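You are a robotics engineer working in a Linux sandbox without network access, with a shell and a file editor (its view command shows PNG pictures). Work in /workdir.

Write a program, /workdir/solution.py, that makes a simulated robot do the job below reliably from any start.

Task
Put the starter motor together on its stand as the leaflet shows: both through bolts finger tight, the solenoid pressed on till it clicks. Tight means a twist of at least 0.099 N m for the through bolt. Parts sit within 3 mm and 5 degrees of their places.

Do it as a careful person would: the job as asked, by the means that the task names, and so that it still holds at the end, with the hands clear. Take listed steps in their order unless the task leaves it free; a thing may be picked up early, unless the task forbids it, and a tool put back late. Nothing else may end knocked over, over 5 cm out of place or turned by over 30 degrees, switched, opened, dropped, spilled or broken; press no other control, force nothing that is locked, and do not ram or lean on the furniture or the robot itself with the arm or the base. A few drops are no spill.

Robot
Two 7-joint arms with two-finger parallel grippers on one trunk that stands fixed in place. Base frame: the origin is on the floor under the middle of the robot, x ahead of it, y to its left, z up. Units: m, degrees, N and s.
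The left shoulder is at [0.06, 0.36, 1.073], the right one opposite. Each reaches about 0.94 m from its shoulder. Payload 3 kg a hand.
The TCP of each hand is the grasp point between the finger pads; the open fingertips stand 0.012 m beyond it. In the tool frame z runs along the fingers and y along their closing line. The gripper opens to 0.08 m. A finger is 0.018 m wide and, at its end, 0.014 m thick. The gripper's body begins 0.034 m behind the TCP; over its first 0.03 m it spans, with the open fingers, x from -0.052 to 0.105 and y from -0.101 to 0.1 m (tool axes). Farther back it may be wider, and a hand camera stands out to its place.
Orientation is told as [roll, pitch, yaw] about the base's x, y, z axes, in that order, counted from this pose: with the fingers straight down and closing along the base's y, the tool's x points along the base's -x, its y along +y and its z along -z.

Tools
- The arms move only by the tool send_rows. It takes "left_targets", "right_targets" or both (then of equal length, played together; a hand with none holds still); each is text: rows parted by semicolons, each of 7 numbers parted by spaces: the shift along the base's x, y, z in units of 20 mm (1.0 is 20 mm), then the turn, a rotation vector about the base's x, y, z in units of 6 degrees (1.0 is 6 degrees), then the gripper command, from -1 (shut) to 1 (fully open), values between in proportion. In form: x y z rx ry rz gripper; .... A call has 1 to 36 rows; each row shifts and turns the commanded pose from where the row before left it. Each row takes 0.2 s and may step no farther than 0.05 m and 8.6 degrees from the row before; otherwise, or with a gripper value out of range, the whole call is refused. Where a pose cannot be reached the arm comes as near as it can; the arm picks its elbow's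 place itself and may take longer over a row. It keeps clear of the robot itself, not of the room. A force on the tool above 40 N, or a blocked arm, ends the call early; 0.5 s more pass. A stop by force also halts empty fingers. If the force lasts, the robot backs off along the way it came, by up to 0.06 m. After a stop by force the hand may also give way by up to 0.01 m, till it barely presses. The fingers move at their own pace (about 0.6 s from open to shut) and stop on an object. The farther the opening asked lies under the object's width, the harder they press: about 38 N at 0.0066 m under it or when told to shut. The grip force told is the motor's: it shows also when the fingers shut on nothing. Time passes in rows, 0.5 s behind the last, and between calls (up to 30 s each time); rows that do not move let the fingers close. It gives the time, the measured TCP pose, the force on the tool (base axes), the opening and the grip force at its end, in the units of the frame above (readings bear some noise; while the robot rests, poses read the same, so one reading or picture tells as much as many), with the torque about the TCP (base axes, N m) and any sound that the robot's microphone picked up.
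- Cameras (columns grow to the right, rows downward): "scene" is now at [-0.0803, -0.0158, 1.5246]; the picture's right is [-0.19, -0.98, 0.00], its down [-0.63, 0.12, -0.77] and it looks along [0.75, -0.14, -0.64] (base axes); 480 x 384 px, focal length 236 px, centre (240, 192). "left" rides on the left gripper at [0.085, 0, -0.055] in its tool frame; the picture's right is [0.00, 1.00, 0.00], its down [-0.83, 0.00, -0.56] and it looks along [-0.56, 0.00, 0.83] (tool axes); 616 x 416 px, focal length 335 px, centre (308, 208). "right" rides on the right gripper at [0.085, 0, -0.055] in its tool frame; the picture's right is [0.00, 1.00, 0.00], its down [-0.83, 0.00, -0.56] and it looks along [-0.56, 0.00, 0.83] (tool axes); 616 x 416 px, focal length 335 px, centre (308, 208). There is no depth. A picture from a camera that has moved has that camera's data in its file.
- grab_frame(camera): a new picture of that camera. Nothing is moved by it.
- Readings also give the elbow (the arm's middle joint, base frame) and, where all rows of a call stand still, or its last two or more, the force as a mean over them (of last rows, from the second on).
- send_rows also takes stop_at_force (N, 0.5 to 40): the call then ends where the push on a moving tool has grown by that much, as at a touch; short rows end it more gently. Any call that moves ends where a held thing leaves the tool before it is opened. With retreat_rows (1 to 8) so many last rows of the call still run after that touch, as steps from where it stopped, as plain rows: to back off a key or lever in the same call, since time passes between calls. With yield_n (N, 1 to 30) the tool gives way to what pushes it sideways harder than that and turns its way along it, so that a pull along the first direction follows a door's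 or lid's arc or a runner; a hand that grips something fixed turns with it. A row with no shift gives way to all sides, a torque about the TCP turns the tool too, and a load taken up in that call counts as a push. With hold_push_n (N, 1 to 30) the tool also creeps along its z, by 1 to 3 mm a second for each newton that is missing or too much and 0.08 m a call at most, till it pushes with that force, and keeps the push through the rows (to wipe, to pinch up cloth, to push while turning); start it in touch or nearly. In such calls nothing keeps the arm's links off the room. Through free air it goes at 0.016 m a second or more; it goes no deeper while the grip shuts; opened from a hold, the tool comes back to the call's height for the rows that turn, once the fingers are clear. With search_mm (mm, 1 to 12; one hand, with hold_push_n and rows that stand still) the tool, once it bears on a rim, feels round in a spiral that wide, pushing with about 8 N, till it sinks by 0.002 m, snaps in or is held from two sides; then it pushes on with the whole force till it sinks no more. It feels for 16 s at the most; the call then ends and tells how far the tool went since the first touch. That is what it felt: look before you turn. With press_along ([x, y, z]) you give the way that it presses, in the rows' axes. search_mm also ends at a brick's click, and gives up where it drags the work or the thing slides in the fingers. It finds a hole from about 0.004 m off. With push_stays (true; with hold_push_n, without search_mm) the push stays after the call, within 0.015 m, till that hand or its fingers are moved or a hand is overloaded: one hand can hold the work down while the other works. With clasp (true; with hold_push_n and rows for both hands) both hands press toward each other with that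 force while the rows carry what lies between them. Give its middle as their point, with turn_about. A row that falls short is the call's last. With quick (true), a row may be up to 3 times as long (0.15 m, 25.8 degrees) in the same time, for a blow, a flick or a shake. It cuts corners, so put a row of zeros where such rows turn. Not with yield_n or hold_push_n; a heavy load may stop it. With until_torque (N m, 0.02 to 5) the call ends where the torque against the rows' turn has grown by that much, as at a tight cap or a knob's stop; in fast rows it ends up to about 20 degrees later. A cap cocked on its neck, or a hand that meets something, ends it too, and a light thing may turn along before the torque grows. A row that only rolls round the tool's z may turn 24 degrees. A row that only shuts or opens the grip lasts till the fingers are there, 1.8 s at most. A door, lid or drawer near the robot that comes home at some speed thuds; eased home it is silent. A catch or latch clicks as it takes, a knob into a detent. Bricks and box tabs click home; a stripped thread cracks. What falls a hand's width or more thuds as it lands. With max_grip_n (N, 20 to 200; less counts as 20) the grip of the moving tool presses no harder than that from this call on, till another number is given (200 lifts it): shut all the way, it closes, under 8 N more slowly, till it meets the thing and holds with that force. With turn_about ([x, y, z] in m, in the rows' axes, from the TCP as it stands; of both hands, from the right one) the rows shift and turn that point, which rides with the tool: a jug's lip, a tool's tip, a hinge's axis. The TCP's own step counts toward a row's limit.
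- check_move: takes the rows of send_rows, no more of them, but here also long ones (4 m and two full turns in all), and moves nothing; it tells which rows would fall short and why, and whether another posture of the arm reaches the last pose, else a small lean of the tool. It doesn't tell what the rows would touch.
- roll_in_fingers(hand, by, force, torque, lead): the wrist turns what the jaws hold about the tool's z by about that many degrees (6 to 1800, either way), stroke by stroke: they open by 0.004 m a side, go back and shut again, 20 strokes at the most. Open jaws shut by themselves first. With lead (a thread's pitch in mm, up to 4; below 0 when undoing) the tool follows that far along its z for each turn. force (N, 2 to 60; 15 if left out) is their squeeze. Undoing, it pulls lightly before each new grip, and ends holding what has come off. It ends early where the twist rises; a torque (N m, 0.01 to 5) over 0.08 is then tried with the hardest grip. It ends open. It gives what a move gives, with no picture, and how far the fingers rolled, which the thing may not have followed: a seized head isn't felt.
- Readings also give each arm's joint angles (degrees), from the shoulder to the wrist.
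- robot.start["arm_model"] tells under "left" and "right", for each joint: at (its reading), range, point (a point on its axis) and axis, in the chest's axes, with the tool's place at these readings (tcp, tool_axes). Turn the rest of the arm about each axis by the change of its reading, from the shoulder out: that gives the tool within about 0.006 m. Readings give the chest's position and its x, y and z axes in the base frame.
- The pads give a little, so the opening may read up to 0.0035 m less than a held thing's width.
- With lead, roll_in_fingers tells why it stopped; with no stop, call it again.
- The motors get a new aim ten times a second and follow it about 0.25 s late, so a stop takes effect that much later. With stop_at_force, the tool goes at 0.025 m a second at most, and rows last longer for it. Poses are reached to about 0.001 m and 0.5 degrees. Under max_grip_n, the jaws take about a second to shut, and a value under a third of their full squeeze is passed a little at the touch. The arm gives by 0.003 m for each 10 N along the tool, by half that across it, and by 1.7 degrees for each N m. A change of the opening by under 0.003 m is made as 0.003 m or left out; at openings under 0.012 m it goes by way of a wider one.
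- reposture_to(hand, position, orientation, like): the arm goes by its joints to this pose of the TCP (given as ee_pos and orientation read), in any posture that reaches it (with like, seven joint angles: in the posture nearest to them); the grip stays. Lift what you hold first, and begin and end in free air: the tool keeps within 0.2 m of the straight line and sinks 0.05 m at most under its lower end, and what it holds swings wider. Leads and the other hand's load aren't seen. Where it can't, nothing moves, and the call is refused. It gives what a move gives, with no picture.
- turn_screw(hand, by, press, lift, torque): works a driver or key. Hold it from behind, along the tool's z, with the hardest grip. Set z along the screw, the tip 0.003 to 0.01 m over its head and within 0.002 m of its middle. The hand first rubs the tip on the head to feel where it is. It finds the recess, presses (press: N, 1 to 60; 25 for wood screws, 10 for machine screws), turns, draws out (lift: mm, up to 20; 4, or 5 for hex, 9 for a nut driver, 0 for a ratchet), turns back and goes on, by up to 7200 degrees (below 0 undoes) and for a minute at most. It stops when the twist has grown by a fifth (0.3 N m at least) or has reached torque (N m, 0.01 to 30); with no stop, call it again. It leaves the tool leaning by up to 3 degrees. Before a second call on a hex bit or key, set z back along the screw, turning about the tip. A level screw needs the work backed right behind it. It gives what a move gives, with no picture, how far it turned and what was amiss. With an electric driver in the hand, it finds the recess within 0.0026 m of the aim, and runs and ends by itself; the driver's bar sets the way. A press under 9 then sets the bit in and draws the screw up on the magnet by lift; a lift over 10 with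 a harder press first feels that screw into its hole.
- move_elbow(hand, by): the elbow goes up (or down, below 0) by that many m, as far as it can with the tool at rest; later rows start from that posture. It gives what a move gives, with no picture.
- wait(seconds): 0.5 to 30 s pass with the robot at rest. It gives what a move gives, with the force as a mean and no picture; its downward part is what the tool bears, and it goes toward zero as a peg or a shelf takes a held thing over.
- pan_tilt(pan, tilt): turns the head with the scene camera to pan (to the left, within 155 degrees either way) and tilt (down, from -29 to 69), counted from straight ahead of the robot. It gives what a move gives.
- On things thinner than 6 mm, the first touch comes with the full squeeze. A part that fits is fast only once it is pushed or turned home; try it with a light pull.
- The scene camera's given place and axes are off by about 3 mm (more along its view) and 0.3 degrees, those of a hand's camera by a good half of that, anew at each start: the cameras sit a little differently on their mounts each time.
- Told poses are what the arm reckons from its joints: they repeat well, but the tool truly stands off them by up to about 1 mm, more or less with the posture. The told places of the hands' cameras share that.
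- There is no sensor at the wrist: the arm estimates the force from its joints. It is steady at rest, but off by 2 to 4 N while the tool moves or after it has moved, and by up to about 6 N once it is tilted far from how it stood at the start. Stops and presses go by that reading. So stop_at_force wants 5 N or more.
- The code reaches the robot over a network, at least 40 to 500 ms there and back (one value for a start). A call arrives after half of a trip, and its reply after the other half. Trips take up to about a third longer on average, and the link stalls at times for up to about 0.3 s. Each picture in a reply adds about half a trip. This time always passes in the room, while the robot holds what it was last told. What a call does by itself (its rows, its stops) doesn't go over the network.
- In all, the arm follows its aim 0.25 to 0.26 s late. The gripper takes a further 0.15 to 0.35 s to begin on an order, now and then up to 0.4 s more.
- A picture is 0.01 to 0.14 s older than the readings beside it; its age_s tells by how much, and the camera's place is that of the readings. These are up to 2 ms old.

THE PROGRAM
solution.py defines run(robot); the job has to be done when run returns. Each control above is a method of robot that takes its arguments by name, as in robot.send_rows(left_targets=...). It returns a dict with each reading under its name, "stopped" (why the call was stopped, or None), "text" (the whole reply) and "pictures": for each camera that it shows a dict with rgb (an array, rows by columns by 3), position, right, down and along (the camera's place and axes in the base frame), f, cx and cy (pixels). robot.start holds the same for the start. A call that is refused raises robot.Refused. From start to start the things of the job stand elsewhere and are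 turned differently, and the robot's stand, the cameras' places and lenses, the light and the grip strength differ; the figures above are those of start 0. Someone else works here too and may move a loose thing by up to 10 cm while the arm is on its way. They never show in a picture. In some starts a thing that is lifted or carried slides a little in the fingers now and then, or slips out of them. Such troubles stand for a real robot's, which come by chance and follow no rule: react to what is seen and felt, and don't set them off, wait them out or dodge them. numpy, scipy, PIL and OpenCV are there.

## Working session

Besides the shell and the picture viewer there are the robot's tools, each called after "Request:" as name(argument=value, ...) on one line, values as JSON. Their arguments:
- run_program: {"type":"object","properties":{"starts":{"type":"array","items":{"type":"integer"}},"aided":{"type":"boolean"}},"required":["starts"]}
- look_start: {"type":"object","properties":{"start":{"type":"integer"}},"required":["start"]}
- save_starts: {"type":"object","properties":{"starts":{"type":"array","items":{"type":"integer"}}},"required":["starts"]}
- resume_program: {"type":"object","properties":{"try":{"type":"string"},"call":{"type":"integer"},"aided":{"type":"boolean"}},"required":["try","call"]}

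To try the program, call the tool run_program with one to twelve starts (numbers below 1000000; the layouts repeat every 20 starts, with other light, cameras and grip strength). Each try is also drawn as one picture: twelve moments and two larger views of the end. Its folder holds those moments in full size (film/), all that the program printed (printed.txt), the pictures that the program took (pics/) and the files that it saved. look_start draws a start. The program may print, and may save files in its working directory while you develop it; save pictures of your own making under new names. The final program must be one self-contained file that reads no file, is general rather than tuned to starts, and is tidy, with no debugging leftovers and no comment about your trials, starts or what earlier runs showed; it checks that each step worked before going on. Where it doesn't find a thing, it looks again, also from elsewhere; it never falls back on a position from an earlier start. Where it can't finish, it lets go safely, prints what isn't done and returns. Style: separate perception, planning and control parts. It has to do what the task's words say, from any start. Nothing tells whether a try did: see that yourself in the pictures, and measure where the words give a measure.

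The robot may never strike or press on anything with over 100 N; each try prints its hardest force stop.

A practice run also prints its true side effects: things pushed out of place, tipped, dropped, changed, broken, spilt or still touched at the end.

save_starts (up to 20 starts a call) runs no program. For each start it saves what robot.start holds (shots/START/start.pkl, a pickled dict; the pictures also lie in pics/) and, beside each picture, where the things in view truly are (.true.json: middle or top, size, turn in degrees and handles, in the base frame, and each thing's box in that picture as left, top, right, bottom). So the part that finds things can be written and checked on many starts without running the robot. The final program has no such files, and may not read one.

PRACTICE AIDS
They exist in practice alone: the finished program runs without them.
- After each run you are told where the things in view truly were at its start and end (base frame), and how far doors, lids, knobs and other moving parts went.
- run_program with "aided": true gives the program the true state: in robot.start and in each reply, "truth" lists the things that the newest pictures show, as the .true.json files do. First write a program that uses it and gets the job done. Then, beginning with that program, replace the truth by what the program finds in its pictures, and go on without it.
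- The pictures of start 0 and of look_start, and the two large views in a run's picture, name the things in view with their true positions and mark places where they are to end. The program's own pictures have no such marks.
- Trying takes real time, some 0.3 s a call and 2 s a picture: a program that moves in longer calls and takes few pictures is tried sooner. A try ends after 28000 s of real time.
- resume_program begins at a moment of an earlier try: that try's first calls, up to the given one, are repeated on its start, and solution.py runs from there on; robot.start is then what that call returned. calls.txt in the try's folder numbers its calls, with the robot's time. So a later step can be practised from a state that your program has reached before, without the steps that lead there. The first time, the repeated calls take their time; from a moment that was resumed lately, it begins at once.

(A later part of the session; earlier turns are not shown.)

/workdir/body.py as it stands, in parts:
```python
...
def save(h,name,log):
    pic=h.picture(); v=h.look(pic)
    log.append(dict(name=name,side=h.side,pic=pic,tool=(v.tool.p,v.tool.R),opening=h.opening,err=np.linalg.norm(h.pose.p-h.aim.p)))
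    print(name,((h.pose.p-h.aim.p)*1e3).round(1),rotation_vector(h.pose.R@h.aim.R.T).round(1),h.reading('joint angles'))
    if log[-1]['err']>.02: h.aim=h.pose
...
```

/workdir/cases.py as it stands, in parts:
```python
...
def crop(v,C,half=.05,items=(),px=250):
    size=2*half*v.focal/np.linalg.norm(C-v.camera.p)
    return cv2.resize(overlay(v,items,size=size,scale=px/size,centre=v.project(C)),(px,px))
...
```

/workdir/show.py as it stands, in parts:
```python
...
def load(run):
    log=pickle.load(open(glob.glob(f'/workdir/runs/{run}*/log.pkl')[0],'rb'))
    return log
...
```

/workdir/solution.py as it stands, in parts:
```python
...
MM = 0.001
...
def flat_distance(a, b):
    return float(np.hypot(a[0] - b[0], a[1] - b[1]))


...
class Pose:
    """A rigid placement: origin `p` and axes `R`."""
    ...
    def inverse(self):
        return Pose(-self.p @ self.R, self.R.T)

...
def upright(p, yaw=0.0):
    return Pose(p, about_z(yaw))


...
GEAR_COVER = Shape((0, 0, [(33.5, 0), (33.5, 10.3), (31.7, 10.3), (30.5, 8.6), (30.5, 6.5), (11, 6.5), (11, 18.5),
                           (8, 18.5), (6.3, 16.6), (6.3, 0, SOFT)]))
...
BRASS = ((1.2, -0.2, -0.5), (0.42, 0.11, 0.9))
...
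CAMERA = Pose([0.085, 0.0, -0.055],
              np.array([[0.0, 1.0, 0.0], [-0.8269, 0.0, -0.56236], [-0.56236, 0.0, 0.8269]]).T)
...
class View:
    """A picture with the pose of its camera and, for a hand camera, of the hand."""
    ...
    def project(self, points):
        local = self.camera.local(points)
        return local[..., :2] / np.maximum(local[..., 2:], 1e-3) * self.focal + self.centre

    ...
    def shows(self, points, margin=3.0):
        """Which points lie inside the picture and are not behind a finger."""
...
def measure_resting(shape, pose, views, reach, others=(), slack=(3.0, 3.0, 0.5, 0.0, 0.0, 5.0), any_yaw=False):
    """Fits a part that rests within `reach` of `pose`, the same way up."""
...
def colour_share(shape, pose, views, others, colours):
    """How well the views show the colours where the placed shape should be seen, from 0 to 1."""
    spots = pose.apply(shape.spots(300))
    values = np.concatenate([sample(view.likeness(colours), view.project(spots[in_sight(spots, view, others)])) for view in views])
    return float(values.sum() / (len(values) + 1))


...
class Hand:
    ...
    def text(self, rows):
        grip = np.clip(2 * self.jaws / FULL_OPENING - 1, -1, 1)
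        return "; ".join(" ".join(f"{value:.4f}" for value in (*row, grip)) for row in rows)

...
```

View /workdir/v/inner.png

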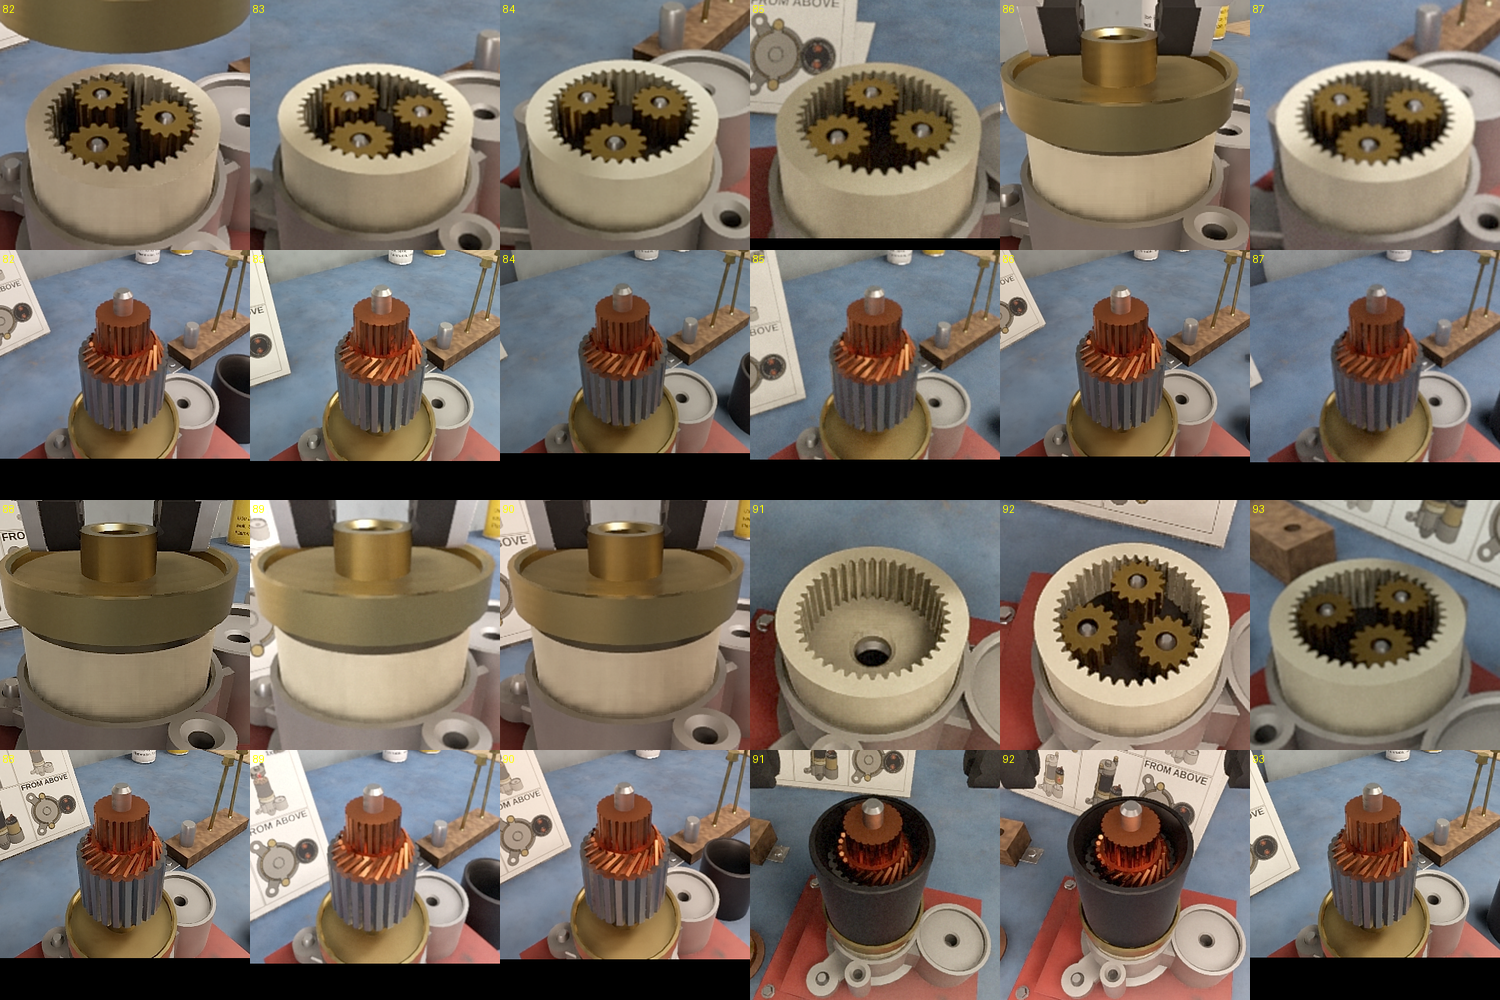

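View /workdir/runs/035_start88/film.png

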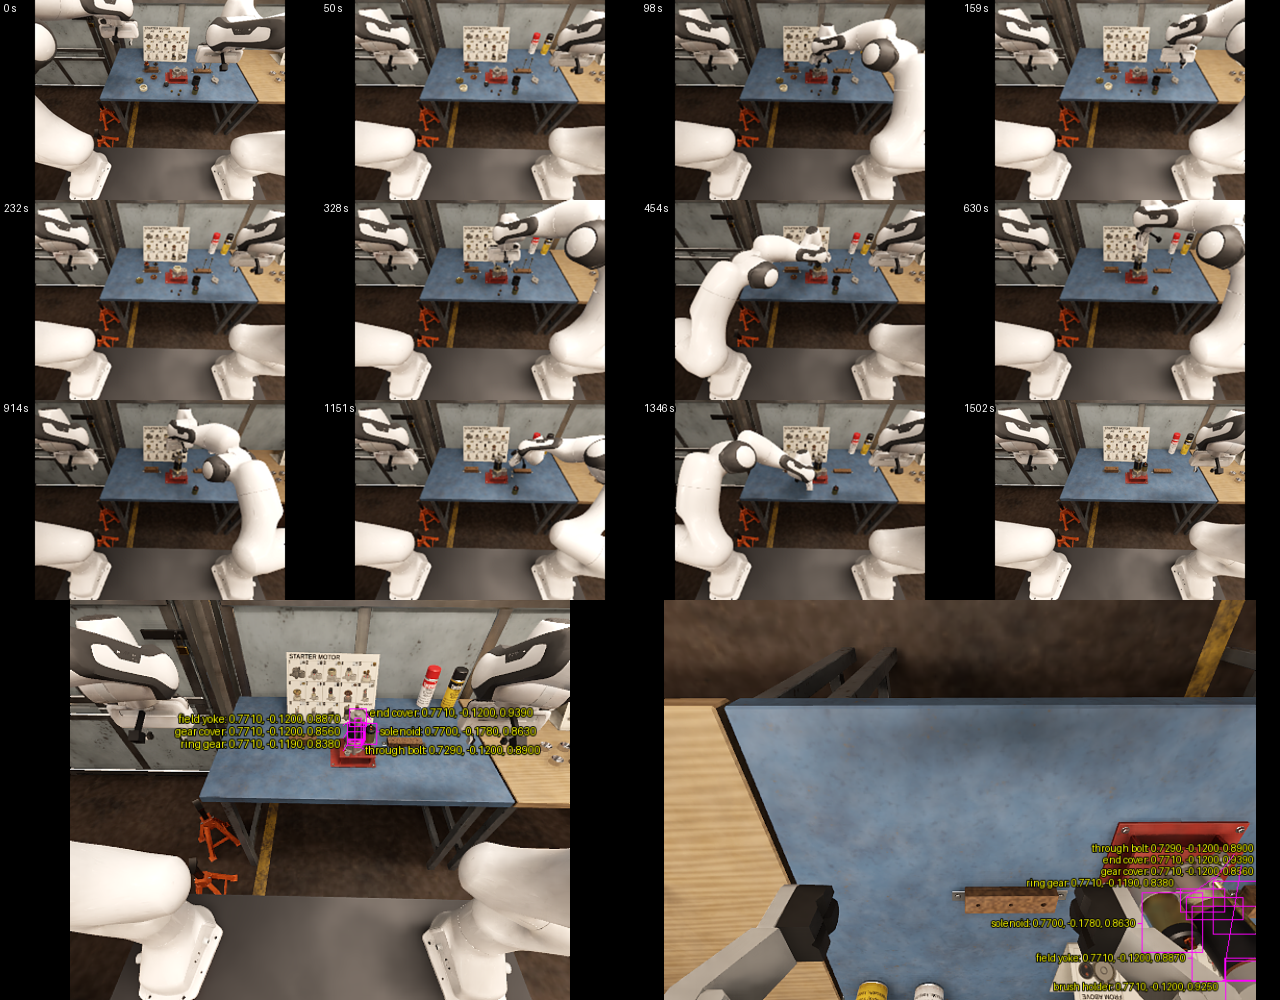

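```bash
cd /workdir && cmp solution.py solution_035.py && echo "solution.py is the tested build"; cat > inner2.py <<'E'
import glob, json
from PIL import Image, ImageDraw
exec(open('solution_035.py').read())
W=Image.new('RGB',(1500,600))
for i,n in enumerate((86,88,89,90,91)):
    shots=[]
    for f in sorted(glob.glob(f'runs/035_start{n}/pics/*.json')):
        if 'scene' in f: continue
        j=json.load(open(f)); p=np.array(j['position'])
        if flat_distance(p,(.77,-.12))>.2 or p[2]>1.13: continue
        j['rgb']=np.array(Image.open(f[:-4]+'png').convert('RGB'))
        R=Rotation.from_matrix(np.array([j[k] for k in('right','down','along')]).T).as_matrix()
        v=View(j,Pose(j['position'],R)); v.tool=v.camera@CAMERA.inverse(); v.opening=.08
        if not v.shows(np.array([[.77,-.12,.85]]),30).all(): continue
        fit=measure_resting(GEAR_COVER,upright((.7705,-.12,.847)),[v],2*MM,(),(2,2,2,.5,.5,0))
        if fit.support>.55 and colour_share(GEAR_COVER,fit.pose,[v],(),[BRASS])>.6: break
        if flat_distance(v.tool.p,(.77,-.12))<.03 and v.tool.p[2]>.9: shots.append(v)
    for k,v in enumerate(shots[-2:]):
        c=np.array((.77,-.12,.845)); px=v.project(c); s=.04*v.focal/np.linalg.norm(v.camera.p-c)
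        im=Image.fromarray((255*(v.rgb/255)**.75).astype('uint8')).crop((int(px[0]-s),int(px[1]-s),int(px[0]+s),int(px[1]+s))).resize((300,300),Image.LANCZOS).rotate(180)
        ImageDraw.Draw(im).text((3,3),str(n),fill='yellow'); W.paste(im,(i*300,k*300))
W.save('v/inner2.png')
E
timeout 500 python3 inner2.py
```

```text
solution.py is the tested build
```

View /workdir/v/inner2.png

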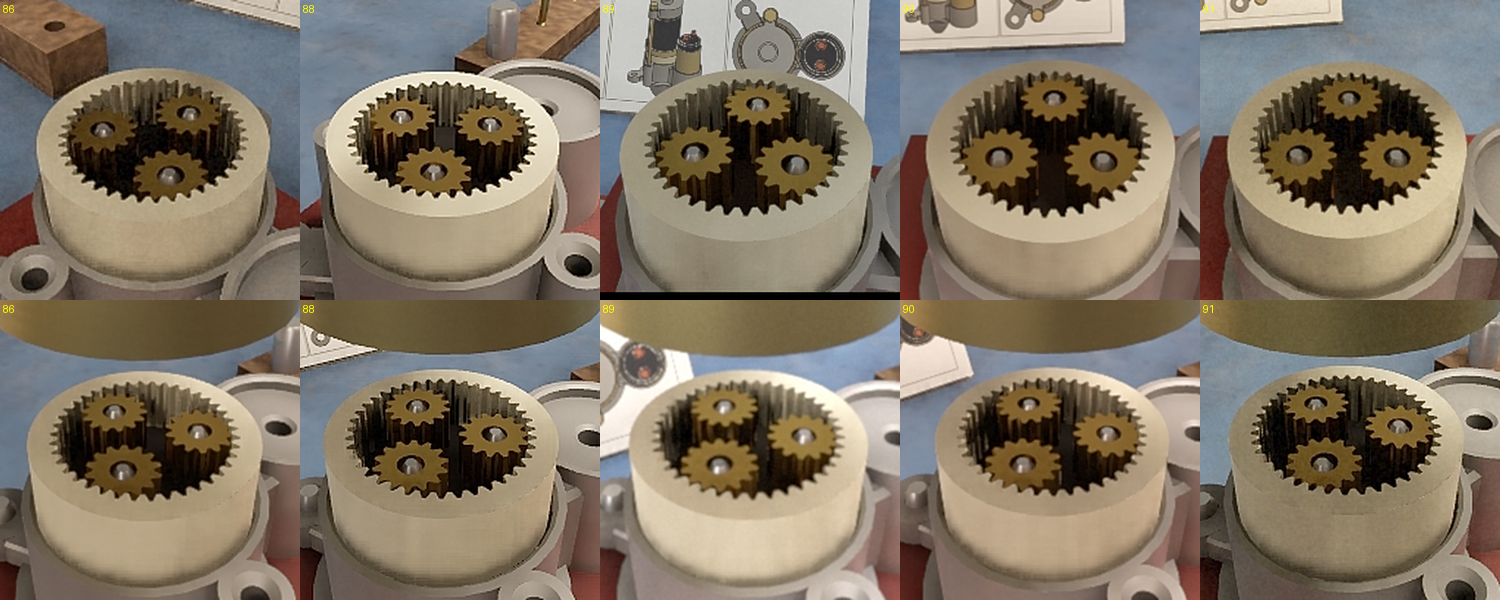

